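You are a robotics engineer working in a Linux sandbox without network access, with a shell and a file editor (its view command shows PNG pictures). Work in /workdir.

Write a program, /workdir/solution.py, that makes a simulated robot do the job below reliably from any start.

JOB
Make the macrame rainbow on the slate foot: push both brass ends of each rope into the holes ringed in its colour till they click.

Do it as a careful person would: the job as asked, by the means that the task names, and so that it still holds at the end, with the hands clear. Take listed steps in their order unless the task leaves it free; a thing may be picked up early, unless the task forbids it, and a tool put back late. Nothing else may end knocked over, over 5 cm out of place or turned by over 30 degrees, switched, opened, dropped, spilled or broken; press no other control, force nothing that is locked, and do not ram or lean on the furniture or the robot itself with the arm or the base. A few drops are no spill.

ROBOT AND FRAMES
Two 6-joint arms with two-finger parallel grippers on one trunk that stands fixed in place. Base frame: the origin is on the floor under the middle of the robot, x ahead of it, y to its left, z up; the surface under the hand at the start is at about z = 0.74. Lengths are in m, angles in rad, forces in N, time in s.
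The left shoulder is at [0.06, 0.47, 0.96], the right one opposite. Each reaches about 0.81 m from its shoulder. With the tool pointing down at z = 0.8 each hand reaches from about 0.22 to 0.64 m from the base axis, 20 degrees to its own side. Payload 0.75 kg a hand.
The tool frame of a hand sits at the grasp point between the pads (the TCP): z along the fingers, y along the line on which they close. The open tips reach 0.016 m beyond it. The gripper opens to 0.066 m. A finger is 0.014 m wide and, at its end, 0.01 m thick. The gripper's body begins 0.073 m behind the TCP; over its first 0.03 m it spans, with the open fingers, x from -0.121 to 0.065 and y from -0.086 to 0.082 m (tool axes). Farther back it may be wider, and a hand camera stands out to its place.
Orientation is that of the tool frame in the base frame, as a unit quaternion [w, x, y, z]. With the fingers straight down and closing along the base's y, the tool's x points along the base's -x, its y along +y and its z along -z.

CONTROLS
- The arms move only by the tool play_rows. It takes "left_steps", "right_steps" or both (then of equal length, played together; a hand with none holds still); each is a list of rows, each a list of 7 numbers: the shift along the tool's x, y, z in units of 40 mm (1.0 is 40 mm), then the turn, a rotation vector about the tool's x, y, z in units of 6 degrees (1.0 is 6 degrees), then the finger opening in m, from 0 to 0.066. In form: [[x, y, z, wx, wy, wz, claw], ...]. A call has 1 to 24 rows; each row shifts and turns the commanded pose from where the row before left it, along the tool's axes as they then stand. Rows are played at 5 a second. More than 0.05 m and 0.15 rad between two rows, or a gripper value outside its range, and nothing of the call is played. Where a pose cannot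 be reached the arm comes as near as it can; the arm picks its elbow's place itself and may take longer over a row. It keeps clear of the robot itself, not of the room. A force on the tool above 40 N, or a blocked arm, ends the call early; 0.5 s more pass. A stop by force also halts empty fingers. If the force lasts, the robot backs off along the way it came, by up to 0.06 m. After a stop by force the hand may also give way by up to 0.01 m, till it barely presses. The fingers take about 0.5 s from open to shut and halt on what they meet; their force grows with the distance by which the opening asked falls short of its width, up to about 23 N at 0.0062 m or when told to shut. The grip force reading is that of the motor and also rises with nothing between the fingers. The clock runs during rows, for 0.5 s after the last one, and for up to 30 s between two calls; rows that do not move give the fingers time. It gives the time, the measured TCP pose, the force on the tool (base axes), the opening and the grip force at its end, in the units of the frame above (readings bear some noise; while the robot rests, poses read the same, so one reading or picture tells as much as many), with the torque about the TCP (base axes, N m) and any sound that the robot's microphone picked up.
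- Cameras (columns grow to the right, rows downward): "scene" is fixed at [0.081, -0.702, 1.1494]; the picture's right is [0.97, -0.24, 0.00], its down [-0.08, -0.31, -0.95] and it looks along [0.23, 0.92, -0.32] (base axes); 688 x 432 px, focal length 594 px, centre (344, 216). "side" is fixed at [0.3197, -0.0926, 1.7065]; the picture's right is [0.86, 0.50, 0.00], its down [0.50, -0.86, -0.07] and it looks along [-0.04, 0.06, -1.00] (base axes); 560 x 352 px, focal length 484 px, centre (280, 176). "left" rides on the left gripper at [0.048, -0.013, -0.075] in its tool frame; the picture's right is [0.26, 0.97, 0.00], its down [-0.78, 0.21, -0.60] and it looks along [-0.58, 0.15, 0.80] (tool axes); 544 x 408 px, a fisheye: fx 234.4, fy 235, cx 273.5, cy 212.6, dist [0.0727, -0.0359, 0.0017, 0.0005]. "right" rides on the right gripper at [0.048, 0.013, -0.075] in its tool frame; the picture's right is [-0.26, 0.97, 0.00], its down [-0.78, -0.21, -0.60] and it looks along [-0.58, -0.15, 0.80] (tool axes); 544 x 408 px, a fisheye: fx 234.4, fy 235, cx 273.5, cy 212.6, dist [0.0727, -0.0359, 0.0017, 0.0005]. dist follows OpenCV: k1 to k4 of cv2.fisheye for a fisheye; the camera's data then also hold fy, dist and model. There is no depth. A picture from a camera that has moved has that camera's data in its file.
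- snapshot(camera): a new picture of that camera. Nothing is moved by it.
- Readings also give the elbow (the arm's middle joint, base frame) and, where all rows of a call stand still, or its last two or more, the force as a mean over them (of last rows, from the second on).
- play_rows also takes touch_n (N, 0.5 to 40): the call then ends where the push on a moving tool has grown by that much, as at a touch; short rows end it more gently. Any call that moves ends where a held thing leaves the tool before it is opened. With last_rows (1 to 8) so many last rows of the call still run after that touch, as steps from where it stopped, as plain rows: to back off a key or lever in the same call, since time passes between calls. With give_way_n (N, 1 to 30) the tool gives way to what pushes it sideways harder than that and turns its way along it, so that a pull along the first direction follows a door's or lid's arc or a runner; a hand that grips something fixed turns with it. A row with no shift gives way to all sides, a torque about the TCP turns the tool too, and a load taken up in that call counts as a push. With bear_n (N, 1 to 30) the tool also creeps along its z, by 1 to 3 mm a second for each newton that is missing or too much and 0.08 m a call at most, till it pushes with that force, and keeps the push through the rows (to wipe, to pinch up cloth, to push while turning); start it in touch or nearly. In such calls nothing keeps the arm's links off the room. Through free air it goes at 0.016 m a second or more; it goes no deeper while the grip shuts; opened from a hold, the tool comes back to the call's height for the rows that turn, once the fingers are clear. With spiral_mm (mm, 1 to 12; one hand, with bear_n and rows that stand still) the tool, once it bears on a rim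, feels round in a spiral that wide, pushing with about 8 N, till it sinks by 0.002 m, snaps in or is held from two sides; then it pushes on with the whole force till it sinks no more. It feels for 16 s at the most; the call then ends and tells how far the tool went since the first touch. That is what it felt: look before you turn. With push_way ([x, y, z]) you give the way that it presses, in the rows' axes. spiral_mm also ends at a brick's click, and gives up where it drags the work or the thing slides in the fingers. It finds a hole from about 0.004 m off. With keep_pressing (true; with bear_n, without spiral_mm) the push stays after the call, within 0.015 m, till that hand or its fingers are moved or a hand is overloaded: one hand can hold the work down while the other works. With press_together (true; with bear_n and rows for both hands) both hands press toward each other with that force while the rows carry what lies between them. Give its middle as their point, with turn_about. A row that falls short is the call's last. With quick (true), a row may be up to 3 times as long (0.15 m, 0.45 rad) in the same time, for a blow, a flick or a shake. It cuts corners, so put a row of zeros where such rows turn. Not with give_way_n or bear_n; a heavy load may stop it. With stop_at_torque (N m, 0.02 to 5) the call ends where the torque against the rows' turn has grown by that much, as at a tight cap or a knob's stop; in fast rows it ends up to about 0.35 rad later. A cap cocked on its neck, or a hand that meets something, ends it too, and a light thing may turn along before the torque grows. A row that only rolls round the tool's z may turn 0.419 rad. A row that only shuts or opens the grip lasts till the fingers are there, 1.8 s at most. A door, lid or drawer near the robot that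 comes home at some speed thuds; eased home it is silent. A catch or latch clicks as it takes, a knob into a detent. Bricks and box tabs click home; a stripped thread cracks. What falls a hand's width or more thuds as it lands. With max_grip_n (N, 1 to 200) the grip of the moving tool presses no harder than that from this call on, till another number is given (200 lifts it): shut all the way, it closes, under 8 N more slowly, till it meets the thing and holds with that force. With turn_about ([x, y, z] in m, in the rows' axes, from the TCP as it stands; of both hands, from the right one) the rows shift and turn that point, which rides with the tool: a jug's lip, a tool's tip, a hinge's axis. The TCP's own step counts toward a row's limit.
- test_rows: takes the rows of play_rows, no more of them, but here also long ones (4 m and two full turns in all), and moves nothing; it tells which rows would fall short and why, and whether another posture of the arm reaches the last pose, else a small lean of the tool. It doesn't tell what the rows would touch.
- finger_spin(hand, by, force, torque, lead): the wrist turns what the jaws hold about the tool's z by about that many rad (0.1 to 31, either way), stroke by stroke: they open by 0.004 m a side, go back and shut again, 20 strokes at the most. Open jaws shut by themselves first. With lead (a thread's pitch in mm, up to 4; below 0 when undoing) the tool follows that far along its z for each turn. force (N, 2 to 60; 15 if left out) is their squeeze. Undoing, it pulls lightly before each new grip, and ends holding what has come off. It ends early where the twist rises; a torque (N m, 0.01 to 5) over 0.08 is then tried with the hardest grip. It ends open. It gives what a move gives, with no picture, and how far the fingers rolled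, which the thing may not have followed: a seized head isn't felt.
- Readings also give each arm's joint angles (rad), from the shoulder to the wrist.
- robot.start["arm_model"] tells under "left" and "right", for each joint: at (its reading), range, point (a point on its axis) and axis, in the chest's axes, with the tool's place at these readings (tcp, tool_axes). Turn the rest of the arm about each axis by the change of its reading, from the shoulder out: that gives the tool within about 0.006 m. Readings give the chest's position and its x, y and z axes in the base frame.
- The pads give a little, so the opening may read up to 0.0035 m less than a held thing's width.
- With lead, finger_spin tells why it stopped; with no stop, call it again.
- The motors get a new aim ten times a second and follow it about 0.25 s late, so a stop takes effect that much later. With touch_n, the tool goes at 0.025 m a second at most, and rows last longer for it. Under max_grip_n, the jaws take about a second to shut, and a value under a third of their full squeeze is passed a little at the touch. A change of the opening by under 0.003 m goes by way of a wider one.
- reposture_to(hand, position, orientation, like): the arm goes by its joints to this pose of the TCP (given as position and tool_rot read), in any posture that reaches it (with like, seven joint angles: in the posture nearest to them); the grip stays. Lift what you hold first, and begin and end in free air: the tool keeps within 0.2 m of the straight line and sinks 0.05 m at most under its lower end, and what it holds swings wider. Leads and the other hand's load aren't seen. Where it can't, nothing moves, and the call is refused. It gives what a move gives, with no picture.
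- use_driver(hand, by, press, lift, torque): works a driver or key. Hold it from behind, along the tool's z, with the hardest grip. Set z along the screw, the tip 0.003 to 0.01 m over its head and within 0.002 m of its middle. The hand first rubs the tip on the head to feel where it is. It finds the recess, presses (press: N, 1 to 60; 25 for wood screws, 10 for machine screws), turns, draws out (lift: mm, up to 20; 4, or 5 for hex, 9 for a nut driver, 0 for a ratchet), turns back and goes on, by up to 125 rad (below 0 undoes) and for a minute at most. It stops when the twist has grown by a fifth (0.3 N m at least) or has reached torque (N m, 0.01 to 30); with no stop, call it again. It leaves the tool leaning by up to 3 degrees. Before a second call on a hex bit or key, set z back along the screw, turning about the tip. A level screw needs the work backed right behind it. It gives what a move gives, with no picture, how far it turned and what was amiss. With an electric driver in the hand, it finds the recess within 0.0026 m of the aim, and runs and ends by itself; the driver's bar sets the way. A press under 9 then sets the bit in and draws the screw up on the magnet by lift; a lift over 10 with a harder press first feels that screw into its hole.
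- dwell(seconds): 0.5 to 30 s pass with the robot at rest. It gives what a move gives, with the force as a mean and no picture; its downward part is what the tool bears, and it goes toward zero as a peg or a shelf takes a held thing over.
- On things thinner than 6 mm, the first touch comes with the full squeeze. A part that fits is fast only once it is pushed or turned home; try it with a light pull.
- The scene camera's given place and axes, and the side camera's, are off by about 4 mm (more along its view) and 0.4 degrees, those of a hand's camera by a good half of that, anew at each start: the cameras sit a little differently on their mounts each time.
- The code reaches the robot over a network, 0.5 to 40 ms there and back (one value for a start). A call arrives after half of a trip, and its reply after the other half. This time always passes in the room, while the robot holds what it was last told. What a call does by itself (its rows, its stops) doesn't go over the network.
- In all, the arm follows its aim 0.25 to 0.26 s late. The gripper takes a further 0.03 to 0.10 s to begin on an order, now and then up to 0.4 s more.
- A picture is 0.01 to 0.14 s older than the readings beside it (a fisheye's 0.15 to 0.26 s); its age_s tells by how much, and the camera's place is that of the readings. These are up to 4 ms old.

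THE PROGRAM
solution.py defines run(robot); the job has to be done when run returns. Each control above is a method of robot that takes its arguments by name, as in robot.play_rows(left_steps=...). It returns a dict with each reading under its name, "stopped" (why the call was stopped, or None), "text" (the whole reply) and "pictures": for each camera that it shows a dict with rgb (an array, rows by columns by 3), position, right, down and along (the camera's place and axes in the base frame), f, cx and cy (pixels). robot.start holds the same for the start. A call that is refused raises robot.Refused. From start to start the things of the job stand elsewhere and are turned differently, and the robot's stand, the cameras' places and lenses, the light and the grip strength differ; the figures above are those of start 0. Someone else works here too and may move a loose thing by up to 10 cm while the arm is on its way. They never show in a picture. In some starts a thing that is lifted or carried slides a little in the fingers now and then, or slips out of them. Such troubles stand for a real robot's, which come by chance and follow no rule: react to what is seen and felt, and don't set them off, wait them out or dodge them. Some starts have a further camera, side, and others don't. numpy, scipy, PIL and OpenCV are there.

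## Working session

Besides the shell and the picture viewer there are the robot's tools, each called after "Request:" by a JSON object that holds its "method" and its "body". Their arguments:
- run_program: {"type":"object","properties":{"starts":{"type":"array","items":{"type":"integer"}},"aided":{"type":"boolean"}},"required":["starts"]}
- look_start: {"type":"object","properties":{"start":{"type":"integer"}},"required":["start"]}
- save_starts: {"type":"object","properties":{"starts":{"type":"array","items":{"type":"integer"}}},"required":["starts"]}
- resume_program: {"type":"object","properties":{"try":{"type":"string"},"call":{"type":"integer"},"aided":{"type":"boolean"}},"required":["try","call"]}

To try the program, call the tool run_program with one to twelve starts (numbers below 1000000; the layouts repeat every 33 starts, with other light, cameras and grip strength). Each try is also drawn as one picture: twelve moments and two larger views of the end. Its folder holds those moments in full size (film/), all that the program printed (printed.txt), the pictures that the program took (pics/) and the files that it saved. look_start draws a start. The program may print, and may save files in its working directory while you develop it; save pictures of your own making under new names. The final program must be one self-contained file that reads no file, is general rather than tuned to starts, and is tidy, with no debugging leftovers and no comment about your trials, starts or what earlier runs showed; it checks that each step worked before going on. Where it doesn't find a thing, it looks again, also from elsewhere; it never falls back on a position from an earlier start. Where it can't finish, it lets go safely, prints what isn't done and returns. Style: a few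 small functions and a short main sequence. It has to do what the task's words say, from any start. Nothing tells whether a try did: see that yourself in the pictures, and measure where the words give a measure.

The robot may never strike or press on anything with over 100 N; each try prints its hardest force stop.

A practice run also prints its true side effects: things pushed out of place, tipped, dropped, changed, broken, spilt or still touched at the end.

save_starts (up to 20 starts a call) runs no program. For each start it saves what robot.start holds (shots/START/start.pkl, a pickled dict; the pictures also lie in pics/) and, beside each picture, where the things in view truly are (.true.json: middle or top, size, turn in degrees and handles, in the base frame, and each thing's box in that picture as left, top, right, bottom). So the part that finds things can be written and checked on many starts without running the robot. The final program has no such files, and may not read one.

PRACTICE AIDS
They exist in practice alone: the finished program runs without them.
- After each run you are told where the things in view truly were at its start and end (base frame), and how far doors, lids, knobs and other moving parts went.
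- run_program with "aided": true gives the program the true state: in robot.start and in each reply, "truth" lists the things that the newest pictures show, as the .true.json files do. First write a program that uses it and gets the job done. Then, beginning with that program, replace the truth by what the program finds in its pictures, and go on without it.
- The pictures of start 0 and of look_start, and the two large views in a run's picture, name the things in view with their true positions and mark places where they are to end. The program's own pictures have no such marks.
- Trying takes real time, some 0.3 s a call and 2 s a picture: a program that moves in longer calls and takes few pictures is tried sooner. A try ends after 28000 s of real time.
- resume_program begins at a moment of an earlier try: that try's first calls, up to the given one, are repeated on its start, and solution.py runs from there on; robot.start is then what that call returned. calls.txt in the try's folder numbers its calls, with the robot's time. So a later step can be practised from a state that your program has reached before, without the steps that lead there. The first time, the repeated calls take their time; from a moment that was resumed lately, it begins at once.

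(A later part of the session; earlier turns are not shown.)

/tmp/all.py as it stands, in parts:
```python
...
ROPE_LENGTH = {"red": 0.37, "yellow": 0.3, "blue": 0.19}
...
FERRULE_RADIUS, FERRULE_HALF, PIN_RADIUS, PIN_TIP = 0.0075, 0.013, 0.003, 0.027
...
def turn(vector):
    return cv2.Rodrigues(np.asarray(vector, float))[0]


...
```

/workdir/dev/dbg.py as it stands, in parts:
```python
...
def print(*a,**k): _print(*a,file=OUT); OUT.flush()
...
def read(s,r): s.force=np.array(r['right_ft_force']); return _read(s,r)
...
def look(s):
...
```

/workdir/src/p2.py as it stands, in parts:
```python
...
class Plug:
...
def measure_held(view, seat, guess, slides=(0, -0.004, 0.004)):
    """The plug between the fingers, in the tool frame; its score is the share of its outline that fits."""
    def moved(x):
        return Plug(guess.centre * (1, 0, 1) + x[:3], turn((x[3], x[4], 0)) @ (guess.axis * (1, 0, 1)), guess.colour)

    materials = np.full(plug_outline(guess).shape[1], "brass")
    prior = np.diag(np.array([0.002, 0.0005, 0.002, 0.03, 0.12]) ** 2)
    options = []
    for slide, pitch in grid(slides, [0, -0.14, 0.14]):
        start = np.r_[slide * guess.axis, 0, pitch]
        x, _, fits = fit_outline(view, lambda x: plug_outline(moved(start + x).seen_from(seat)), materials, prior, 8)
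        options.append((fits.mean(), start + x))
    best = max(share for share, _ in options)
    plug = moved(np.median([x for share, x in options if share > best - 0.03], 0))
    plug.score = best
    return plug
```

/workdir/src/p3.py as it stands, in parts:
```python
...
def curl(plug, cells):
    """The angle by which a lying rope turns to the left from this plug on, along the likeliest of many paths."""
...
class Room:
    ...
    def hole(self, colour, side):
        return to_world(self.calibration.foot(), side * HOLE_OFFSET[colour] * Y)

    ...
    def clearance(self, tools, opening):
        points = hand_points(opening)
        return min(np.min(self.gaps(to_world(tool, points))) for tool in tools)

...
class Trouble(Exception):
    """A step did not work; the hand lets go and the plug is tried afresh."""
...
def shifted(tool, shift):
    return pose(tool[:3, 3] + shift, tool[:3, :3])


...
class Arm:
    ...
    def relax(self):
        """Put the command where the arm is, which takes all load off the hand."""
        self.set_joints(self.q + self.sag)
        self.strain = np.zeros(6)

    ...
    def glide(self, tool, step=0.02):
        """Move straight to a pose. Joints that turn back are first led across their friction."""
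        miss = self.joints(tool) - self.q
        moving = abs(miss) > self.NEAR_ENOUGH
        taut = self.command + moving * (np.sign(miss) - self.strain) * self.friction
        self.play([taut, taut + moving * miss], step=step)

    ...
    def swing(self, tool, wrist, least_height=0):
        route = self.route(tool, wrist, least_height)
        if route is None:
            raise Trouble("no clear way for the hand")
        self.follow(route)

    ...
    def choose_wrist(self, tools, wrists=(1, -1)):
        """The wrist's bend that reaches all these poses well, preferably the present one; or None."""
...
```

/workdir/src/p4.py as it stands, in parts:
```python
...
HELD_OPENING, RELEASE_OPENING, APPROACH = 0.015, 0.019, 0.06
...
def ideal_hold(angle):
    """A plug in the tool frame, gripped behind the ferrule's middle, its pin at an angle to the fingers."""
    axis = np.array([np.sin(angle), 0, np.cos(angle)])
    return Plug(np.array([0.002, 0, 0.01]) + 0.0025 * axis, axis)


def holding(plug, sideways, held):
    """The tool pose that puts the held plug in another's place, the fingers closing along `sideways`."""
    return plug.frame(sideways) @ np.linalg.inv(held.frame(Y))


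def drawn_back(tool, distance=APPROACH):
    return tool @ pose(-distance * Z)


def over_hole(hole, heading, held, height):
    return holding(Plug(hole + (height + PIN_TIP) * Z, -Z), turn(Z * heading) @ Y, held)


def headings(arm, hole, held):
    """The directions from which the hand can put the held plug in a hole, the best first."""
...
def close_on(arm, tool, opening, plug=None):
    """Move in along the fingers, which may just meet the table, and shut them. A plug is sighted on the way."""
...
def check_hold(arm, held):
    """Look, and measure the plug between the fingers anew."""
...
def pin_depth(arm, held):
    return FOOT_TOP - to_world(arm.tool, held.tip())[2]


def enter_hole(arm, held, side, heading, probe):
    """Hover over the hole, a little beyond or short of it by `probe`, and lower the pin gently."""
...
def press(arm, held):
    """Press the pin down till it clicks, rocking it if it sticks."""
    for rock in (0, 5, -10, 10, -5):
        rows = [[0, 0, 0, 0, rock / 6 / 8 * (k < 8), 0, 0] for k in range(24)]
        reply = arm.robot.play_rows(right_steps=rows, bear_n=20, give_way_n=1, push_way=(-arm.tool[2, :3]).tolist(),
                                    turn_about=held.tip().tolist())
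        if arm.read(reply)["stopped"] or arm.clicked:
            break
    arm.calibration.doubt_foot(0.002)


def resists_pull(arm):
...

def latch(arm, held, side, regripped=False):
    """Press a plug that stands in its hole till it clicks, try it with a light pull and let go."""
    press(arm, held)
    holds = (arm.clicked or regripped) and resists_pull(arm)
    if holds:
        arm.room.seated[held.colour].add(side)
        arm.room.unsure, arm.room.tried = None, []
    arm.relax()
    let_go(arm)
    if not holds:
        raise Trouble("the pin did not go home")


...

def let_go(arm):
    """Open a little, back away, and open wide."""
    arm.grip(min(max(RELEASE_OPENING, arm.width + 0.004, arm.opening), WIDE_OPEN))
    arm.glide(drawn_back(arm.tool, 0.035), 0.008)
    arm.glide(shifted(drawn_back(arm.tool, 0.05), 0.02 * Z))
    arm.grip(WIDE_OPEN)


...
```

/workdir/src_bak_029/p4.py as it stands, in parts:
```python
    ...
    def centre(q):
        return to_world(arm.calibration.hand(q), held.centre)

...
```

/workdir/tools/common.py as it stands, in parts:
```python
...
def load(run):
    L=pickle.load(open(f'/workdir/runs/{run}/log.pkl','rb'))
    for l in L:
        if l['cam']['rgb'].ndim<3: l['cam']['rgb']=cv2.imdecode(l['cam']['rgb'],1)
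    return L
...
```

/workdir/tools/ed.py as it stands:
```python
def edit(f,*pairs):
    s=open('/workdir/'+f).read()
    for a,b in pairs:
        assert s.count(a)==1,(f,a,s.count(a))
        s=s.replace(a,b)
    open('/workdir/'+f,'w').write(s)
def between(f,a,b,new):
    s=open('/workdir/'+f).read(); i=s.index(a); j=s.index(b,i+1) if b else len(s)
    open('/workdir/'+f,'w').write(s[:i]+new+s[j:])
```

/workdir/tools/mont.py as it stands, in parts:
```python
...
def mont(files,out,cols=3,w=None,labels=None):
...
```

```bash
cd /workdir; cat mk.sh; cat dev/dbg.py; cat tools/ed.py; cat tools/trouble.sh; cat tools/brief.sh; ls runs | tail -30; cat /tmp/p.py; cat /tmp/p2.py
```

```text
#!/bin/bash
# usage: mk.sh True|False [extra python line]
cd /workdir; (cat src/p?.py; echo; echo "AIDED=$1"; cat dev/dbg.py; echo "$2") > solution.py; python -m py_compile solution.py && echo built


# ======== debugging (never in the final program)
import pickle,time,traceback,sys
np.set_printoptions(precision=4,suppress=True,linewidth=200)
LOG=[]; G={'stop':None}; OUT=open('trace.txt','w')
_print=print
def print(*a,**k): _print(*a,file=OUT); OUT.flush()
class Done(BaseException): pass
class Spy:
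    def __init__(s,robot): s.r=robot; s.start=robot.start; s.Refused=robot.Refused; s.t=0; s.n=0; s.truth=robot.start.get('truth')
    def __getattr__(s,k):
        f=getattr(s.r,k)
        def g(**kw):
            try: r=f(**kw)
            except s.Refused as e: print('   [%d] REFUSED'%s.n,k,e); raise
            s.n+=1; s.t=r.get('time_s',s.t)
            if k=='snapshot': s.truth=r.get('truth')
            ex={a:b for a,b in r.items() if b and not a.startswith(('left','right_','chest','right j','text','head','time','truth','pict','stops so'))}
            if 'bear_n' in kw: print('   [%d] bear F %s z %.4f'%(s.n,r['right_ft_force'],r['right_position'][2]))
            if ex: print('   [%d %.1f %s]'%(s.n,s.t,k),str(ex)[:200])
            return r
        return g
def say(*a): r=G['robot']; print('[%d %.0fs v%d]'%(r.n,r.t,len(LOG)-1),*a)
_read=Arm.read
def read(s,r): s.force=np.array(r['right_ft_force']); return _read(s,r)
Arm.read=read
_sight=Calibration.sight_foot
def sight(s,v): v.rings=_sight(s,v); return v.rings
Calibration.sight_foot=sight
_look=Arm.look
def look(s):
    G['arm']=s; before=s.calibration.x[18:].copy()
    v=_look(s); c=s.calibration
    v.truth=s.robot.truth; v.index=len(LOG)
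    cam=dict(v.picture); cam['rgb']=cv2.imencode('.png',cam['rgb'])[1]
    LOG.append(dict(cam=cam,pose=v.pose,seat=c.seat(),op=s.width,foot=c.foot(),card=s.room.card,truth=s.robot.truth,q=s.q,tool=s.tool,rings=getattr(v,'rings',0),call=s.robot.n,t=s.robot.t,x=c.x.copy(),seated={k:set(x) for k,x in s.room.seated.items()},fn=[f.name for f in traceback.extract_stack()[-5:-1]]))
    if before[0] and np.linalg.norm(before[:2]-c.x[18:20])>0.012: say('FOOT MOVED',before,c.x[18:])
    for t in v.truth or []:
        if 'slate' in t['name']: G['foot']=t
    return v
Arm.look=look
def trace(name,after):
    f=globals()[name]
    def g(*a,**k):
        t=time.time(); r=f(*a,**k); m=after(r,*a)
        if m is not None: say(name,m,'(%.1fs)'%(time.time()-t))
        G['n']=G.get('n',0)+(name=='recover')
        if G['n']>=G.get('max',3) or G['stop'] and G['stop'](name): raise Done
        return r
    globals()[name]=g
def onfoot(p): return to_local(G['arm'].calibration.foot(),p)
def mm(p): return (np.asarray(p)*1000).round(1)
def _hold(r,arm,held,*a):
    LOG[-1].update(held=(r.centre,r.axis),guess=(held.centre,held.axis))
    tip=onfoot(to_world(arm.tool,r.tip()))
    return 'c %s ang %.1f yaw %.1f fit %.2f tip %s rings %s F %s w %.4f'%(mm(r.centre),np.degrees(np.arctan2(r.axis[0],r.axis[2])),np.degrees(r.axis[1]),r.score,mm(tip),LOG[-1]['rings'],arm.force.round(0),arm.width)
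trace('check_hold',_hold)
def _ends(r,room,views,colour):
    LOG[-1]['survey']=[v.index for v in views]
    return colour+' '+' '.join('%.2f@%s%s'%(p.score,mm(p.centre).round(),p.axis.round(1)) for p in r)
trace('loose_ends',_ends)
def _g(g): return 'cost %.2f at %s (foot %s) ax %s z %s op %.3f'%(g.cost,mm(g.plug.centre).round(),mm(onfoot(g.plug.centre)).round(),g.plug.axis.round(2),g.tool[:3,2].round(2),g.opening)+' y%.1f'%(1000*g.plug.seen_from(g.tool).centre[1])
trace('plan_grasp',lambda r,*a:'none' if r is None else _g(r)+' wrist %d'%r.wrist)
trace('plan_drag',lambda r,*a:'none' if r is None else _g(r[0])+' wrist %d shift %s n%d'%(r[0].wrist,mm(r[1][-1][:3,3]-r[0].tool[:3,3]),len(r[1])))
trace('plan_rehang',lambda r,*a:'none' if r is None else _g(r[0])+' wrist %d shift %s'%(r[0].wrist,mm(r[1][-1][:3,3]-r[0].tool[:3,3])))
trace('sidestep',lambda r,v,p,s:'%.1f score %.2f'%(1000*r@s,score_plug([v],p)))
trace('rope_in_the_way',lambda r,*a:r)
trace('press_again',lambda r,*a:'OK')
trace('curl',lambda r,*a:'%.2f'%r)
trace('drag_clear',lambda r,*a:'done')
trace('pick_up',lambda r,arm,*a:'held %s ang %.0f fit %.2f w %.4f'%(mm(r.centre),np.degrees(np.arctan2(r.axis[0],r.axis[2])),r.score,arm.width))
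trace('survey_foot',lambda r,arm:'foot %s card %s'%(arm.calibration.x[18:],None if arm.room.card is None else arm.room.card[:2,[3,0]].T.round(2).tolist()))
trace('carry_first',lambda r,arm,held,side:'heading %.0f side %d'%(np.degrees(r-arm.calibration.x[-1]),side))
trace('carry_second',lambda r,arm,*a:'heading %.0f'%(np.degrees(r-arm.calibration.x[-1])))
trace('push_home',lambda r,*a:'OK')
trace('recover',lambda r,arm:'opening %.3f'%arm.width)
trace('inspect',lambda r,arm:arm.room.seated)
trace('press',lambda r,arm,held:'%s depth %.1f'%(arm.clicked,1000*pin_depth(arm,held)))
trace('resists_pull',lambda r,arm:None if r else 'NOT HELD')
trace('enter_hole',lambda r,arm,h,s,hd,p:'probe %.1f depth %.1f tip %s'%(p*1000,1000*pin_depth(arm,r),mm(onfoot(to_world(arm.tool,r.tip())))))
def mtrace(name):
    f=getattr(Arm,name)
    def g(s,tool,*a,**k):
        r=f(s,tool,*a,**k); d=twist_between(tool,s.tool)
        if traceback.extract_stack()[-2].name!='settle': say('    ',name,'miss',mm(s.tool[:3,3]-tool[:3,3]),np.degrees(d[3:]).round(1),'F',s.force.round(0))
        return r
    setattr(Arm,name,g)
mtrace('glide'); mtrace('settle')
trace('refine_plug',lambda r,views,p,*a:'moved %s score %.2f close %.2f'%(mm(r.centre-p.centre),r.score,score_plug(views[-1:],r)) if traceback.extract_stack()[-3].name=='pick_up' else None)
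_run=run
def run(robot):
    G['robot']=Spy(robot)
    try: _run(G['robot'])
    except Done: pass
    except Exception: traceback.print_exc(file=OUT)
    finally:
        pickle.dump(LOG,open('log.pkl','wb')); print('RSS',__import__('resource').getrusage(0).ru_maxrss//1024); print('SEATED',G['arm'].room.seated); _print('SEATED',G['arm'].room.seated); OUT.close()
def edit(f,*pairs):
    s=open('/workdir/'+f).read()
    for a,b in pairs:
        assert s.count(a)==1,(f,a,s.count(a))
        s=s.replace(a,b)
    open('/workdir/'+f,'w').write(s)
def between(f,a,b,new):
    s=open('/workdir/'+f).read(); i=s.index(a); j=s.index(b,i+1) if b else len(s)
    open('/workdir/'+f,'w').write(s[:i]+new+s[j:])
#!/bin/bash
# troubles of runs, each with the view number that follows
for r in "$@"; do echo "#### $r"; grep -A3 "rope: \|Error\|Not done" /workdir/runs/$r/trace.txt | grep "rope: \|Error\|Not done\|recover" | sed -e 's/ recover.*//; s/ rope:/:/' | tr '\n' ' ' | cut -c1-900; echo; done
#!/bin/bash
# key events of runs
for r in "$@"; do echo "#### $r"; grep -v "^$\|glide\|settle\|check_hold\|push_home OK\|survey_foot\|snap\|bear F" /workdir/runs/$r/trace.txt | sed -e 's/ ([0-9.]*s)$//; s/\[ /[/g; s/\. / /g; s/\.\]/]/g' | tr -s ' ' | cut -c1-170; done
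030_start2
030_start21
030_start4
030_start5
030_start7
030_start9
031_start0
031_start10
031_start12
031_start14
031_start21
031_start39
031_start4
031_start41
031_start44
031_start48
031_start52
031_start53
032_start10
032_start15
032_start17
032_start20
032_start3
032_start33
032_start37
032_start39
032_start43
032_start5
032_start6
032_start8
exec(open('/workdir/tools/common.py').read())
import re
rows=[]
for run in sys.argv[1:]:
    try: L=pickle.load(open(f'/workdir/runs/{run}/log.pkl','rb'))
    except Exception: continue
    bears=[]
    for line in open(f'/workdir/runs/{run}/trace.txt'):
        if m:=re.search(r'loose_ends (\w+)',line): colour=m[1]
        if m:=re.search(r'carry_(\w+) heading (\S+)',line): kind,head=m[1],m[2]
        if m:=re.search(r'check_hold c \[(.*?)\] ang (\S+) yaw (\S+) fit (\S+)',line): hold=m.groups()
        if m:=re.search(r'glide miss .* F \[(.*?)\]',line): F=m[1]
        if m:=re.search(r'v(\d+)\] enter_hole probe (\S+) depth (\S+) tip \[(.*?)\]',line): ent=m.groups(); Fe=F; bears=[]
        if m:=re.search(r'bear F \[(.*?)\] z (\S+)',line): bears.append(m[1])
        if m:=re.search(r'v(\d+)\] press (\w+) depth (\S+)',line):
            k=int(m[1]); l=L[k]
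            if 'held' not in l: print(run,k,'   again',m[2],len(bears)); bears=[]; continue
            p=Plug(*l['held']); c=to_world(l['tool'],p.centre+0.007*p.axis)
            T=[t for t in l['truth'] if 'brass' in t['name']]; ft=[t for t in l['truth'] if 'slate' in t['name']]
            t=min(T,key=lambda t:np.linalg.norm(np.array(t['centre'])-c)) if T else None
            off=''
            if t and ft:
                Ft=pose(np.array(ft[0]['centre'])+[0,0,0.016],turn(Z*np.radians((ft[0]['yaw']+180)%180-90))); off=(to_local(Ft,np.array(t['centre']))*1000).round()
            ax=(l['tool'][:3,:3]@p.axis)@l['foot'][:3,:3]
            print('%-12s %3d %-6s %-6s h%4s n%d %-5s d%5s | in %4s tip %-18s Fe %-14s | tilt %s est %s true %s | c %s ang %s yaw %s fit %s| F1 %s'%(run,k,colour,kind,head,len(bears),m[2],m[3],ent[2],ent[3],Fe,t and t['tilt'],np.degrees(ax[:2]).round(),off,*hold,bears[0])); bears=[]
import re,numpy as np
np.set_printoptions(precision=2,suppress=True,linewidth=200)
R=[]
for l in open('/tmp/press.txt'):
    m=re.match(r'(\S+)\s+(\d+) (\w+)\s+(\w+)\s+h\s*(\S+) n(\d) (\w+)\s+d\s*(\S+) \| in\s+(\S+) tip (.*?) Fe (.*?)\| tilt (\S+) est \[(.*?)\] true \[(.*?)\] \| c (.*?) ang (\S+) yaw (\S+) fit (\S+)\| F1 (.*)',l)
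    if not m: continue
    f=lambda s:np.array(s.replace(',',' ').split(),float)
    t=f(m[14]); off={'red':92,'yellow':64,'blue':36}[m[3]]
    R.append(dict(run=m[1],n=int(m[6]),stick=int(m[6])>1,d=float(m[8]),din=float(m[9]),tipx=f(m[10])[0],Fex=f(m[11])[0],Fey=f(m[11])[1],Fez=f(m[11])[2],tilt=float(m[12]),estp=f(m[13])[0],tx=t[0],ty=t[1]-np.sign(t[1])*off,cx=f(m[15])[0],cy=f(m[15])[1],cz=f(m[15])[2],ang=float(m[16]),fit=float(m[18]),F1x=f(m[19])[0],F1y=f(m[19])[1],F1z=f(m[19])[2],side=np.sign(t[1]),second=m[4]=='second'))
K=[k for k in R[0] if k!='run']; A=np.array([[r[k] for k in K] for r in R],float); s=A[:,1]>0
print(len(A),s.sum())
for i,k in enumerate(K): print('%-6s easy %6.2f±%.2f  stick %6.2f±%.2f  corr %.2f  corr tx %.2f'%(k,A[~s,i].mean(),A[~s,i].std(),A[s,i].mean(),A[s,i].std(),np.corrcoef(A[:,i],s)[0,1],np.corrcoef(A[:,i],A[:,K.index('tx')])[0,1]))
for k in ('tx','ty','tilt'):
    v=A[:,K.index(k)]; print(k,[(x,int((v==x).sum()),int((s&(v==x)).sum())) for x in np.unique(v).tolist()])
for k in ('cx','cz','ang','Fex','F1z'):
    v=(A[:,K.index(k)]/2).round()*2; print(k,[(x,int((v==x).sum()),int((s&(v==x)).sum())) for x in np.unique(v).tolist()])
for run in sorted({r['run'] for r in R}):
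    Q=[r for r in R if r['run']==run]; print(run,[r['n'] for r in Q],np.array([r['tx'] for r in Q]),np.array([r['cx'] for r in Q]),np.array([r['d'] for r in Q]).round())
```

```bash
cd /workdir; cat tools/t33.py; cat tools/t34.py; cat tools/t36.py; cat tools/t37.py; cat tools/t35.py; grep -n "leftward\|hanging_side" -A18 src_bak_031/p3.py | head -80; ls -la /tmp/*.pkl
```

```text
# cache (plug, cells, top-down picture, chosen side) of all logged first-end grasps
exec(open('/workdir/tools/t22.py').read().split("if __name__")[0])
import re
def cases(run):
    out=[]; last=None
    for line in open(f'/workdir/runs/{run}/trace.txt'):
        m=re.search(r'v(\d+)\] loose_ends (\w+)',line)
        if m: colour=m[2]
        m=re.search(r'v(\d+)\] plan_grasp cost \S+ at \[(.*?)\].*? ax \[(.*?)\]',line)
        if m: last=(int(m[1]),colour,np.array(m[2].split(),float)/1000,np.array(m[3].split(),float))
        m=re.search(r'v(\d+)\] carry_first heading \S+ side (\S+)',line)
        if m: out.append((*last,-int(m[2])))
    return out
def one(run):
    try: L=load(run)
    except Exception: return []
    o=[]
    for k,colour,c,ax,side in cases(run):
        l=L[k]; views=[mkview(L[i]) for i in l['survey']]; ropes=find_ropes(views); V=views[-1]
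        xs,ys=np.arange(0.2,-0.2,-0.001)+c[0]-0.08*ax[0],np.arange(0.2,-0.2,-0.001)+c[1]-0.08*ax[1]
        P=grid(xs,ys,[TABLE+0.007]).reshape(len(xs),len(ys),3)
        im=cv2.remap(V.picture['rgb'][...,::-1].copy(),V.pixels(P).astype(np.float32),None,1)
        o.append(dict(name='%s:%d'%(run,k),colour=colour,c=c,ax=ax,side=side,cells=ropes[colour],im=im,o=(xs[0],ys[0])))
    return o
if __name__=='__main__':
  pickle.dump(sum(Pool(2).map(one,sys.argv[1:],1),[]),open('/tmp/curl.pkl','wb'))
exec(open('/workdir/tools/common.py').read())
C=pickle.load(open('/tmp/curl.pkl','rb'))
LENGTH={'red':0.35,'yellow':0.28,'blue':0.17}
def trace(plug,cells,n):
    rope=cKDTree(np.vstack([cells,[plug.centre]*5])[:,:2])
    places,headings,costs=plug.centre[None,:2],np.arctan2(-plug.axis[1:2],-plug.axis[:1]),np.zeros(1)
    h0=headings[0]; turns=np.linspace(-0.9,0.9,13); paths=places[:,None]; hist=[]
    for _ in range(n):
        headings=(headings[:,None]+turns).ravel()
        places=np.repeat(places,len(turns),0)+0.01*np.c_[np.cos(headings),np.sin(headings)]
        costs=(costs[:,None]+turns**2).ravel()+np.minimum(rope.query(places,5)[0].mean(1)/0.005,2.5)**2
        paths=np.concatenate([np.repeat(paths,len(turns),0),places[:,None]],1)
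        order=np.argsort(costs)
        _,first=np.unique(np.c_[places/0.004,headings/0.25][order].round(),axis=0,return_index=True)
        keep=order[np.sort(first)[:300]]
        places,headings,costs,paths=places[keep],headings[keep],costs[keep],paths[keep]; hist.append(costs[0])
    return headings[0]-h0,paths[0],hist
ims=[];lab=[]
if sys.argv[1]=='len':
  for col in LENGTH:
    H=np.array([np.diff(trace(Plug(c['c'],c['ax']),c['cells'],48)[2]) for c in C if c['colour']==col][:15])
    print(col,np.median(H,0).round(1))
else:
  for c in C:
    t=time.time(); v,path,hist=trace(Plug(c['c'],c['ax']),c['cells'],int(LENGTH[c['colour']]*100))
    odd=v*c['side']<2.2 or abs(v)>4.2
    if odd:
        print(c['name'],c['colour'],c['side'],'%.1f cost %.1f %.1fs'%(v,hist[-1],time.time()-t))
        im=c['im'].copy(); f=lambda x,y:(int((c['o'][1]-y)/0.001),int((c['o'][0]-x)/0.001))
        for p in path: cv2.circle(im,f(*p),2,(0,255,0),-1)
        ims.append(im); lab.append('%s %d %.1f'%(c['name'],c['side'],v))
  print(len(C)); mont(ims,'/workdir/view/a.png',5,380,lab)
# cache all surveys of loose ropes: plugs, raw cells, top-down picture
exec(open('/workdir/tools/t22.py').read().split("if __name__")[0])
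import re
flat=flattened
def flattened(c): return c
def one(run):
    try: L=load(run)
    except Exception: return []
    o=[]
    for line in open(f'/workdir/runs/{run}/trace.txt'):
        m=re.search(r'v(\d+)\] loose_ends (\w+) (.*)',line)
        if m: last=m
        if 'plan_grasp' not in line: continue
        k,colour=int(last[1]),last[2]; l=L[k]
        if l['seated'][colour] or colour=='blue': continue
        P=[(np.array(a.split(),float)/1000,np.array(b.split(),float)) for a,b in re.findall(r'@\[(.*?)\]\[(.*?)\]',last[3])]
        if not P: continue
        views=[mkview(L[i]) for i in l['survey']]; ropes=find_ropes(views); V=views[-1]; c,ax=P[0]
        xs,ys=np.arange(0.14,-0.14,-0.0007)+c[0]-0.08*ax[0],np.arange(0.14,-0.14,-0.0007)+c[1]-0.08*ax[1]
        G=grid(xs,ys,[TABLE+0.007]).reshape(len(xs),len(ys),3)
        im=cv2.remap(V.picture['rgb'][...,::-1].copy(),V.pixels(G).astype(np.float32),None,1)
        o.append(dict(name='%s:%d'%(run,k),colour=colour,P=P,raw=ropes[colour],cells=flat(ropes[colour]),im=im,o=(xs[0],ys[0])))
    return o
if __name__=='__main__':
  pickle.dump(sum(Pool(2).map(one,sys.argv[1:],1),[]),open('/tmp/cross.pkl','wb'))
exec(open('/workdir/tools/common.py').read())
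C=pickle.load(open('/tmp/cross.pkl','rb'))
def trace(plug,cells):
    rope, turns = cKDTree(np.vstack([cells, [plug.centre] * 5])[:, :2]), np.linspace(-0.9, 0.9, 13)
    paths, ways, costs = plug.centre[None, None, :2], np.arctan2(-plug.axis[1:2], -plug.axis[:1]), np.zeros(1)
    for _ in np.arange(0.02, ROPE_LENGTH[plug.colour], 0.01):
        ways, paths = (ways[:, None] + turns).ravel(), np.repeat(paths, len(turns), 0)
        places = paths[:, -1] + 0.01 * np.c_[np.cos(ways), np.sin(ways)]
        costs = (costs[:, None] + turns ** 2).ravel() + np.minimum(rope.query(places, 5)[0].mean(1) / 0.005, 2.5) ** 2
        order = np.argsort(costs)
        distinct = np.unique(np.c_[places / 0.004, ways / 0.25][order].round(), axis=0, return_index=True)[1]
        keep = order[np.sort(distinct)[:300]]
        paths, ways, costs = np.concatenate([paths, places[:, None]], 1)[keep], ways[keep], costs[keep]
    return paths[0]
ims=[];lab=[]
for c in C:
  for n,(ce,ax) in enumerate(c['P']):
    path=trace(Plug(ce,ax,c['colour']),c['cells'])
    gaps=np.linalg.norm(path[:,None]-path,axis=2)+np.tri(len(path),k=6)
    i,j=np.unravel_index(gaps.argmin(),gaps.shape)
    if gaps.min()>0.009: continue
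    def leg(i,cells): return cells[cKDTree(path[max(i-3,0):i+4]).query(cells[:,:2])[0]<0.006,2]-TABLE
    a,b=leg(i,c['raw']),leg(j,c['raw']); fa,fb=leg(i,c['cells']),leg(j,c['cells'])
    print('%-16s %d %-6s gap %.0f i %d j %d raw %.1f %.1f low %d %d flat %.1f %.1f'%(c['name'],n,c['colour'],1000*gaps.min(),i,j,1000*a.mean(),1000*b.mean(),(a<0.008).sum(),(b<0.008).sum(),1000*fa.mean(),1000*fb.mean()))
    if n==0:
        im=c['im'].copy(); f=lambda x,y:(int((c['o'][1]-y)/0.0007),int((c['o'][0]-x)/0.0007))
        for p in path[:2]: cv2.circle(im,f(*p),3,(0,255,0),-1)
        for p in path[2:]: cv2.circle(im,f(*p),1,(255,0,0),-1)
        ims.append(im); lab.append('%s %s'%(c['name'],'TOP' if a.mean()>b.mean() else 'under'))
print(len(C)); mont(ims,'/workdir/view/a.png',6,330,lab)
# error of the held plug's centre, relative to the foot, against the truth, for other priors
exec(open('/workdir/tools/common.py').read())
from multiprocessing import Pool
src=open('/workdir/src/p2.py').read(); s=src[src.index('def measure_held('):]
F={}
for sy in (0.0005,0.03,0.012,0.004):
    exec(s if sy==0.0005 else s.replace('0.002, 0.0005, 0.002, 0.03','0.002, 0.00005, 0.002, %g'%sy)); F[sy]=measure_held
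def one(run):
    try: L=pickle.load(open(f'/workdir/runs/{run}/log.pkl','rb'))
    except Exception: return []
    o=[]
    for k,l in enumerate(L):
        if 'held' not in l or 'enter_hole' not in l['fn']: continue
        l['cam']['rgb']=cv2.imdecode(l['cam']['rgb'],1); v=mkview(l)
        p=Plug(*l['held']); c=to_world(l['tool'],p.centre+0.007*p.axis)
        T=[t for t in l['truth'] if 'brass' in t['name']]; ft=[t for t in l['truth'] if 'slate' in t['name']]
        if not T or not ft: continue
        t=min(T,key=lambda t:np.linalg.norm(np.array(t['centre'])-c))
        Ft=pose(np.array(ft[0]['centre'])+[0,0,0.016],turn(Z*np.radians((ft[0]['yaw']+180)%180-90))); true=to_local(Ft,np.array(t['centre']))
        r=dict(run=run,k=k,rings=l['rings'],true=true,tilt=t['tilt'],op=l['op'])
        for sy,f in F.items():
            m=f(v,l['seat'],Plug(*l['guess'])); r[sy]=(to_local(l['foot'],to_world(l['tool'],m.centre+0.007*m.axis))-true,m.centre,m.axis,m.score,np.degrees(np.arccos(-(l['tool'][:3,:3]@m.axis)[2])),(l['tool'][:3,:3]@m.axis)@l['foot'][:3,:3])
        o.append(r)
    return o
if __name__=='__main__':
    R=sum(Pool(2).map(one,sys.argv[1:],1),[]); pickle.dump(R,open('/tmp/held.pkl','wb'))
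    R=[r for r in R if np.abs(r[0.0005][0]).max()<0.008]
    for sy in F:
        E=np.array([r[sy][0] for r in R])*1000; C=np.array([r[sy][1] for r in R])*1000
        print(sy,len(R),'mean',E.mean(0),'sd',E.std(0),'c',C.mean(0),C.std(0),'corr x with c',[round(np.corrcoef(E[:,0],C[:,i])[0,1],2) for i in range(3)],'fit',np.mean([r[sy][3] for r in R]))
        print('    pct',np.percentile(E[:,0],[0,2,10,50,90,98,100]),'tilt err rms',np.sqrt(np.mean([(r[sy][4]-r['tilt'])**2 for r in R])).round(2),'true tilt',np.mean([r['tilt'] for r in R]).round(2),'pitch',np.degrees(np.mean([r[sy][5][:2] for r in R],0)),np.degrees(np.std([r[sy][5][:2] for r in R],0)))
88:    leftward = offsets[np.arange(len(cells)), abs(offsets).argmin(1)].imag
89:    return turned / 2.8 * (abs(turned) > 2) + np.sign(leftward[abs(leftward) > 0.015]).sum() / (np.sum(abs(leftward) > 0.015) + 20)
90-
91-
92-class Room:
93-    """What the hand has to keep clear of: table, platform, foot, card and the plugs already seated.
94-
95-    `unsure` is the hole, if any, where a plug may have been left short of its click;
96-    `tried` holds the tool poses of the grasps tried since the last plug went home.
97-    """
98-
99-    def __init__(self, calibration):
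100-        self.calibration, self.card, self.unsure, self.tried = calibration, None, None, []
101-        self.seated = {colour: set() for colour in HOLE_OFFSET}
102-
103-    def hole(self, colour, side):
104-        return to_world(self.calibration.foot(), side * HOLE_OFFSET[colour] * Y)
105-
106-    def gaps(self, points):
107-        """Distances of points from the table, and from everything else."""
-rw-r--r-- 1 agent agent   3893441 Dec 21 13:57 /tmp/c1.pkl
-rw-r--r-- 1 agent agent   2941051 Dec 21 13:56 /tmp/c2.pkl
-rw-r--r-- 1 agent agent   5951291 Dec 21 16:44 /tmp/cells.pkl
-rw-r--r-- 1 agent agent 120380559 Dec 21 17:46 /tmp/cross.pkl
-rw-r--r-- 1 agent agent  48653224 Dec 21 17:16 /tmp/curl.pkl
-rw-r--r-- 1 agent agent    316421 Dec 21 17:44 /tmp/held.pkl
```

```bash
cd /workdir; grep -n -B28 -A8 "press_again OK" runs/032_start33/trace.txt | cut -c1-190; echo ======; grep -n -B45 -A4 "press_again OK" runs/032_start5/trace.txt | cut -c1-190
```

```text
45-[181 210s v42]      settle miss [ 0.4 -0.2 -0.7] [-0.1 -0.2 -0.1] F [2. 2. 1.]
46-[182 210s v43] check_hold c [ 3.9  0.5 10.9] ang 59.8 yaw 0.1 fit 0.71 tip [-0.6 91.3  2.9] rings 33 F [2. 2. 1.] w 0.0144 (1.3s)
47-[183 212s v43]      glide miss [-0.8 -0.  -0.5] [-0.   0.1  0.5] F [ -6. -10.   4.]
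48-[184 214s v43]      glide miss [-0.2  0.2  1.8] [-0.1 -0.1  0.1] F [ -7. -10.   4.]
49-[185 215s v43]      glide miss [-0.2  0.3  3.4] [-0.1 -0.3 -0.3] F [-4. -5.  4.]
50-[186 217s v43]      glide miss [1.4 1.  2.1] [ 0.4 -0.1 -0.1] F [-11. -13.   6.]
51-[186 217s v43] enter_hole probe -1.0 depth 3.9 tip [ 0.2 92.8 -3.9] (32.3s)
52-   [187] bear F [-6.4, -7.2, 20.9] z 0.7963
53-   [188] bear F [6.3, 9.6, 20.1] z 0.7896
54-   [189] bear F [6.9, 11.8, 22.1] z 0.7874
55-   [190] bear F [14.8, 18.2, 24.2] z 0.7909
56-   [191] bear F [8.7, 14.8, 21.7] z 0.7899
57-[191 243s v43] press False depth 22.1 (54.6s)
58-[194 248s v43]      glide miss [ 1.  -1.6 -4.2] [ 0.6  0.3 -0.2] F [ 6. 10. -6.]
59-[195 249s v43]      glide miss [-1.4  0.9  3.5] [-0.3  0.1  0.8] F [ 4.  8. -5.]
60-red rope: the pin did not go home
61-[196 251s v43] recover opening 0.066 (0.0s)
62-[207 261s v46]      settle miss [ 0.4  0.6 -1.1] [-0.1  0.   0.1] F [-5. -9.  4.]
63-[208 263s v46]      glide miss [-0.2 -1.6  0.6] [-0.   0.   0.2] F [ -6. -10.   3.]
64-   [211] bear F [-6.4, -7.7, 19.6] z 0.7898
65-   [212] bear F [5.8, 9.3, 21.3] z 0.7904
66-   [213] bear F [1.9, 8.8, 25.8] z 0.7877
67-   [214] bear F [9.0, 9.5, 24.1] z 0.7894
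68-   [215] bear F [10.2, 17.7, 23.6] z 0.7878
69-[215 292s v46] press False depth 22.0 (49.3s)
70-[217 294s v46]      glide miss [-1.1  0.1 -6.7] [-0.2  0.3 -0.2] F [10. 13. -4.]
71-[221 299s v46]      glide miss [ 0.5  0.9 -0.6] [-0.2  0.1 -0.2] F [ 5.  9. -5.]
72-[222 301s v46]      glide miss [-0.9  0.7 -0.2] [-0.1  0.1  0.7] F [ 4.  8. -4.]
73:[223 302s v46] press_again OK (76.7s)
74-[223 302s v46] inspect {'red': {1}, 'yellow': set(), 'blue': set()} (81.3s)
75-[233 311s v49] loose_ends red 0.88@[453. -20. 759.][-0.7  0.3 -0.7] (1.1s)
76-[233 311s v49] plan_grasp cost 0.77 at [453. -20. 759.] (foot [-52.  45. -13.]) ax [-0.67  0.33 -0.67] z [ 0.29  0.08 -0.95] op 0.029 y0.0 wrist 1 (0.5s)
77-[236 315s v50] refine_plug moved [-0. -0. -0.] score 0.94 close 0.92 (0.0s)
78-[238 319s v50]      settle miss [ 1.2  0.1 -0.8] [-0.2 -0.3 -0.6] F [ 7. 11. -4.]
79-[239 319s v51] sidestep -0.5 score 0.95 (0.0s)
80-[241 322s v51]      settle miss [0.3 0.1 0.6] [-0.4 -0.1  0.3] F [-4. -5.  1.]
81-[242 324s v51]      glide miss [-0.4  2.7  0.9] [-0.3  0.1  0.2] F [-4. -2.  1.]
======
177-[542 670s v100] loose_ends blue 0.83@[ 365. -215.  748.][-0.6  0.8  0. ] 0.82@[ 323. -259.  748.][-0.8  0.6 -0. ] (2.1s)
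178-[542 670s v100] plan_grasp cost 0.29 at [ 323. -259.  748.] (foot [-139. -140.  -24.]) ax [-0.8   0.6  -0.01] z [-0.39  0.25 -0.89] op 0.029 y0.0 wrist 1 (0.6s)
179-[548 679s v101] refine_plug moved [0.  0.1 0. ] score 0.85 close 0.86 (0.1s)
180-[549 682s v101]      settle miss [ 0.1  1.1 -0.3] [ 0.1 -0.  -0.1] F [1. 0. 3.]
181-[550 682s v102] sidestep 0.5 score 0.83 (0.0s)
182-[551 683s v102]      settle miss [ 0.4 -0.7 -0.2] [-0.1 -0.  -0.1] F [ 5.  3. -4.]
183-[552 685s v102]      glide miss [ 0.4 -0.6  1.9] [ 0.2  0.  -0.3] F [ 2. -1.  6.]
184-[555 687s v103] check_hold c [ 3.6 -0.2 13.2] ang 61.9 yaw 0.5 fit 0.71 tip [-162.  -128.2  -23.5] rings 0 F [-0. -0.  1.] w 0.0145 (1.1s)
185-[555 687s v103] pick_up held [ 3.6 -0.2 13.2] ang 62 fit 0.71 w 0.0145 (13.1s)
186-[556 690s v103]      glide miss [-0.1 -0.8 -1. ] [ 0.1 -0.3 -0.1] F [ 5.  2. -6.]
187-[557 690s v104] check_hold c [ 4.1  0.3 11.4] ang 60.9 yaw -0.1 fit 0.86 tip [-161.5 -129.1   16.7] rings 4 F [ 5.  2. -6.] w 0.0145 (1.1s)
188-[557 690s v104] curl 3.00 (0.1s)
189-[569 701s v105] check_hold c [ 4.5  0.5 11.3] ang 63.8 yaw -0.3 fit 0.56 tip [-87.7 -35.4  18.6] rings 85 F [-2. -3.  2.] w 0.0145 (1.1s)
190-[570 703s v105]      glide miss [-1.2 -0.5 -0.3] [ 0.2  0.1 -0.2] F [-3. -5.  4.]
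191-[571 705s v105]      glide miss [-2.1  0.3  0.9] [-0.4 -0.2 -0.2] F [-5. -5.  4.]
192-[571 705s v105] carry_first heading -4 side -1 (18.5s)
193-[572 705s v106] check_hold c [ 4.   0.4 11.4] ang 61.3 yaw -0.2 fit 0.67 tip [  0.1 -35.9   8.2] rings 52 F [-5. -5.  4.] w 0.0145 (1.0s)
194-[579 715s v106]      settle miss [-0.1 -0.3 -0. ] [0.  0.  0.2] F [-2.  0. -3.]
195-[580 715s v107] check_hold c [ 4.   0.2 12.1] ang 61.0 yaw -0.0 fit 0.55 tip [ -0.5 -36.4   2.5] rings 55 F [-2.  0. -3.] w 0.0145 (1.4s)
196-[581 717s v107]      glide miss [0.6 1.4 2.2] [-0.2  0.   0.3] F [-3. -6.  2.]
197-[582 719s v107]      glide miss [0.2 0.4 1. ] [ 0.1 -0.1 -0.2] F [-3. -4.  4.]
198-[583 720s v107]      glide miss [0.5 0.4 3. ] [-0.1 -0.4  0.1] F [-3. -1.  7.]
199-[584 722s v107]      glide miss [0.3 0.1 1. ] [-0.1 -0.2  0.6] F [-1. -4.  6.]
200-[584 722s v107] enter_hole probe -1.0 depth 4.9 tip [ -0.6 -35.5  -4.9] (35.9s)
201-   [585] bear F [0.4, -2.9, 19.9] z 0.7916
202-   [586] bear F [7.0, 1.6, 23.0] z 0.7901
203-   [587] bear F [0.8, -4.4, 22.6] z 0.7876
204-   [588] bear F [-2.5, -1.6, 1.3] z 0.7797
205-   [588 740.3 play_rows] {'stopped': 'stopped in row 11 (right hand): the held thing left the tool; the commanded pose is now the measured one', 'stopped in row 11 (right hand)': 'the he
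206-[588 740s v107] press False depth 22.2 (39.4s)
207-[591 744s v107]      glide miss [ 0.3 -1.5 -0.3] [0.5 0.1 0.5] F [ 4.  4. -5.]
208-[592 746s v107]      glide miss [-1.5  0.6 -0.2] [-0.2  0.  -0.2] F [ 3.  6. -4.]
209-blue rope: the pin did not go home
210-[593 748s v107] recover opening 0.066 (0.0s)
211-[604 758s v110]      settle miss [-0.4  0.2 -1.3] [-0.3 -0.3 -0.1] F [ 3.  7. -4.]
212-[605 760s v110]      glide miss [-2.6  2.2  1.8] [-0.8 -0.  -0.2] F [-5. -4.  4.]
213-   [608] bear F [-2.4, -3.7, 22.0] z 0.7882
214-   [609] bear F [6.1, -0.3, 21.8] z 0.7868
215-   [610] bear F [4.5, -6.4, 22.9] z 0.7848
216-   [611] bear F [6.8, -4.0, 23.5] z 0.7835
217-   [612] bear F [4.0, -5.6, 23.5] z 0.7815
218-[612 788s v110] press False depth 19.0 (45.7s)
219-[614 791s v110]      glide miss [-0.8 -0.9 -6. ] [ 0.4  0.3 -0.4] F [ 8.  7. -5.]
220-[618 796s v110]      glide miss [-0.5  2.8 -1. ] [-0.2 -0.   0.1] F [ 4.  4. -5.]
221-[619 798s v110]      glide miss [-0.5 -2.1  2.4] [-0.1  0.1 -0.1] F [ 4.  6. -4.]
222:[620 799s v110] press_again OK (77.6s)
223-[620 799s v110] inspect {'red': {1, -1}, 'yellow': {1, -1}, 'blue': {-1}} (81.6s)
224-[638 819s v114] loose_ends blue 0.88@[ 440. -130.  786.][ 0.  0. -1.] (1.3s)
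225-[638 819s v114] plan_grasp cost 0.10 at [ 440. -130.  786.] (foot [-41.   4.  14.]) ax [ 0.    0.03 -1.  ] z [ 0.88  0.1  -0.46] op 0.029 y-0.0 wrist 1 (1.4s)
226-[641 824s v115] refine_plug moved [-0.5 -0.2  0.4] score 0.93 close 0.90 (0.1s)
```

```bash
cd /workdir; grep -h "press False" runs/0[23]*/trace.txt | wc -l; grep -c "press True" runs/03*/trace.txt | awk -F: '{s+=$2} END {print s}'; grep -l "press False" runs/0[23]*/trace.txt; grep -h "NOT HELD" runs/0[23]*/trace.txt | wc -l; awk '{print $6}' /tmp/press.txt | sort | uniq -c
```

```text
9
192
runs/029_start7/trace.txt
runs/030_start21/trace.txt
runs/031_start14/trace.txt
runs/032_start33/trace.txt
runs/032_start5/trace.txt
0
      3 
     29 -0
      1 -12
      7 -4
      1 -8
    136 0
      2 12
      4 16
      2 24
     10 4
      3 8
```

```bash
cd /workdir; cat > /tmp/e.py <<'EOF'
exec(open('/workdir/tools/ed.py').read())
edit('src/p2.py',("np.array([0.002, 0.0005, 0.002, 0.03, 0.12])","np.array([0.002, 0.00005, 0.002, 0.012, 0.12])"))
edit('src/p4.py',("for rock in (0, 5, -10, 10, -5):","for rock in (0, 5, -10):"))
between('src/p4.py',"def latch(","def let_go(",'''def latches(arm, held):
    """Press a plug that stands in its hole. Returns whether it clicked and then bore a light pull."""
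    press(arm, held)
    if arm.width < 0.0125 and not arm.clicked:
        raise Trouble("the plug slipped out of the fingers")
    return arm.clicked and resists_pull(arm)


def comes_out(arm, held):
    """Lift the pin clear of the foot, in pulls too light to lift the foot with it. Returns whether it came."""
    for _ in range(5):
        arm.relax()
        arm.glide(shifted(arm.tool, min(pin_depth(arm, held) + 0.007, 0.012) * Z), 0.004)
        if pin_depth(arm, held) < -0.004:
            arm.clicked = False
            return True
    arm.relax()
    return False


def leave_seated(arm, colour, side):
    arm.room.seated[colour].add(side)
    arm.room.unsure, arm.room.tried = None, []
    let_go(arm)


def push_home(arm, held, side, heading):
    """Put the pin in its hole and press it home; where it misses or jams, try a little to either side."""
    for probe in (-0.0017, -0.0037, 0.0005, -0.0025, -0.006, 0.003):
        home = over_hole(arm.room.hole(held.colour, side), heading, held, -0.014)
        if arm.room.clearance([home], HELD_OPENING) < -0.001:
            raise Trouble("the plug has slid too far between the fingers")
        arm.room.unsure = (held.colour, side)
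        held = enter_hole(arm, held, side, heading, probe)
        if pin_depth(arm, held) > 0.003 and latches(arm, held):
            return leave_seated(arm, held.colour, side)
        if not comes_out(arm, held):
            let_go(arm)
            raise Trouble("the pin is jammed")
        held = check_hold(arm, held)
    raise Trouble("the pin did not go home")


def press_again(arm, colour, side):
    """Take a fresh hold of a plug that stands in its hole without having clicked; press it home or set it in anew."""
    plug, held = Plug(arm.room.hole(colour, side) + (FERRULE_HALF + 0.003) * Z, -Z, colour), ideal_hold(np.radians(54))
    held.colour = colour
    for heading in headings(arm, arm.room.hole(colour, side), held):
        tool = holding(plug, turn(Z * heading) @ Y, held)
        if wrist := arm.choose_wrist([drawn_back(tool), tool]):
            arm.swing(drawn_back(tool), wrist)
            arm.look()
            tool[:2, 3] += (arm.room.hole(colour, side) - plug.centre)[:2]
            close_on(arm, tool, 0.023)
            if latches(arm, held) or not comes_out(arm, held):
                return leave_seated(arm, colour, side)
            return push_home(arm, check_hold(arm, held), side, heading)
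    raise Trouble("the hole is out of reach")


''')
edit('dev/dbg.py',("trace('press_again'","trace('comes_out',lambda r,arm,held:'%s depth %.1f'%(r,1000*pin_depth(arm,held)))\ntrace('press_again'"))
EOF
python /tmp/e.py
cat > tools/t38.py <<'EOF'
exec(open('/workdir/tools/common.py').read())
def trace(plug,cells,retrace=0.009):
    rope, turns = cKDTree(np.vstack([cells, [plug.centre] * 5])[:, :2]), np.linspace(-0.9, 0.9, 13)
    paths, ways, costs = plug.centre[None, None, :2], np.arctan2(-plug.axis[1:2], -plug.axis[:1]), np.zeros(1)
    start=ways[0]
    for _ in np.arange(0.02, ROPE_LENGTH[plug.colour], 0.01):
        ways, paths = (ways[:, None] + turns).ravel(), np.repeat(paths, len(turns), 0)
        places = paths[:, -1] + 0.01 * np.c_[np.cos(ways), np.sin(ways)]
        astray = np.minimum(rope.query(places, 5)[0].mean(1) / 0.005, 2.5) ** 2
        retraced = np.linalg.norm(paths - places[:, None], axis=2).min(1) < retrace
        costs = (costs[:, None] + turns ** 2).ravel() + np.where(retraced, 6.25, astray)
        order = np.argsort(costs)
        distinct = np.unique(np.c_[places / 0.004, ways / 0.25][order].round(), axis=0, return_index=True)[1]
        keep = order[np.sort(distinct)[:300]]
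        paths, ways, costs = np.concatenate([paths, places[:, None]], 1)[keep], ways[keep], costs[keep]
    return ways[0]-start,paths[0],costs[0]
if __name__=='__main__':
  ims=[];lab=[]
  C=pickle.load(open('/tmp/curl.pkl','rb')); bad=0
  for c in C:
    v,path,cost=trace(Plug(c['c'],c['ax'],c['colour']),c['cells']); v0=curl(Plug(c['c'],c['ax'],c['colour']),c['cells'])
    if v*v0<0 or abs(v)<2: print('grasped',c['name'],c['colour'],'%.1f %.1f'%(v0,v))
  del C
  C=pickle.load(open('/tmp/cross.pkl','rb')); n=0
  for c in C:
    for ce,ax in c['P']:
        p=Plug(ce,ax,c['colour']); v,path,cost=trace(p,c['cells']); v0=curl(p,c['cells']); n+=1
        if v*v0<0 or abs(v)<2 or abs(v)>5:
            im=c['im'].copy(); f=lambda x,y:(int((c['o'][1]-y)/0.0007),int((c['o'][0]-x)/0.0007))
            for q in path[:2]: cv2.circle(im,f(*q),4,(0,255,0),-1)
            for q in path[2:]: cv2.circle(im,f(*q),2,(255,0,0),-1)
            ims.append(im); lab.append('%s %.1f>%.1f'%(c['name'],v0,v))
  print(n,len(ims)); mont(ims[:30],'/workdir/view/a.png',6,330,lab[:30])
EOF
time python tools/t38.py
```

```text
grasped 029_start18:11 red -3.1 3.0
grasped 029_start3:9 red 4.2 -2.4
grasped 030_start19:34 red 3.1 -3.3
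grasped 031_start10:71 yellow 3.6 -3.0
370 66
real	2m25.047s
user	2m18.942s
sys	0m6.166s
```

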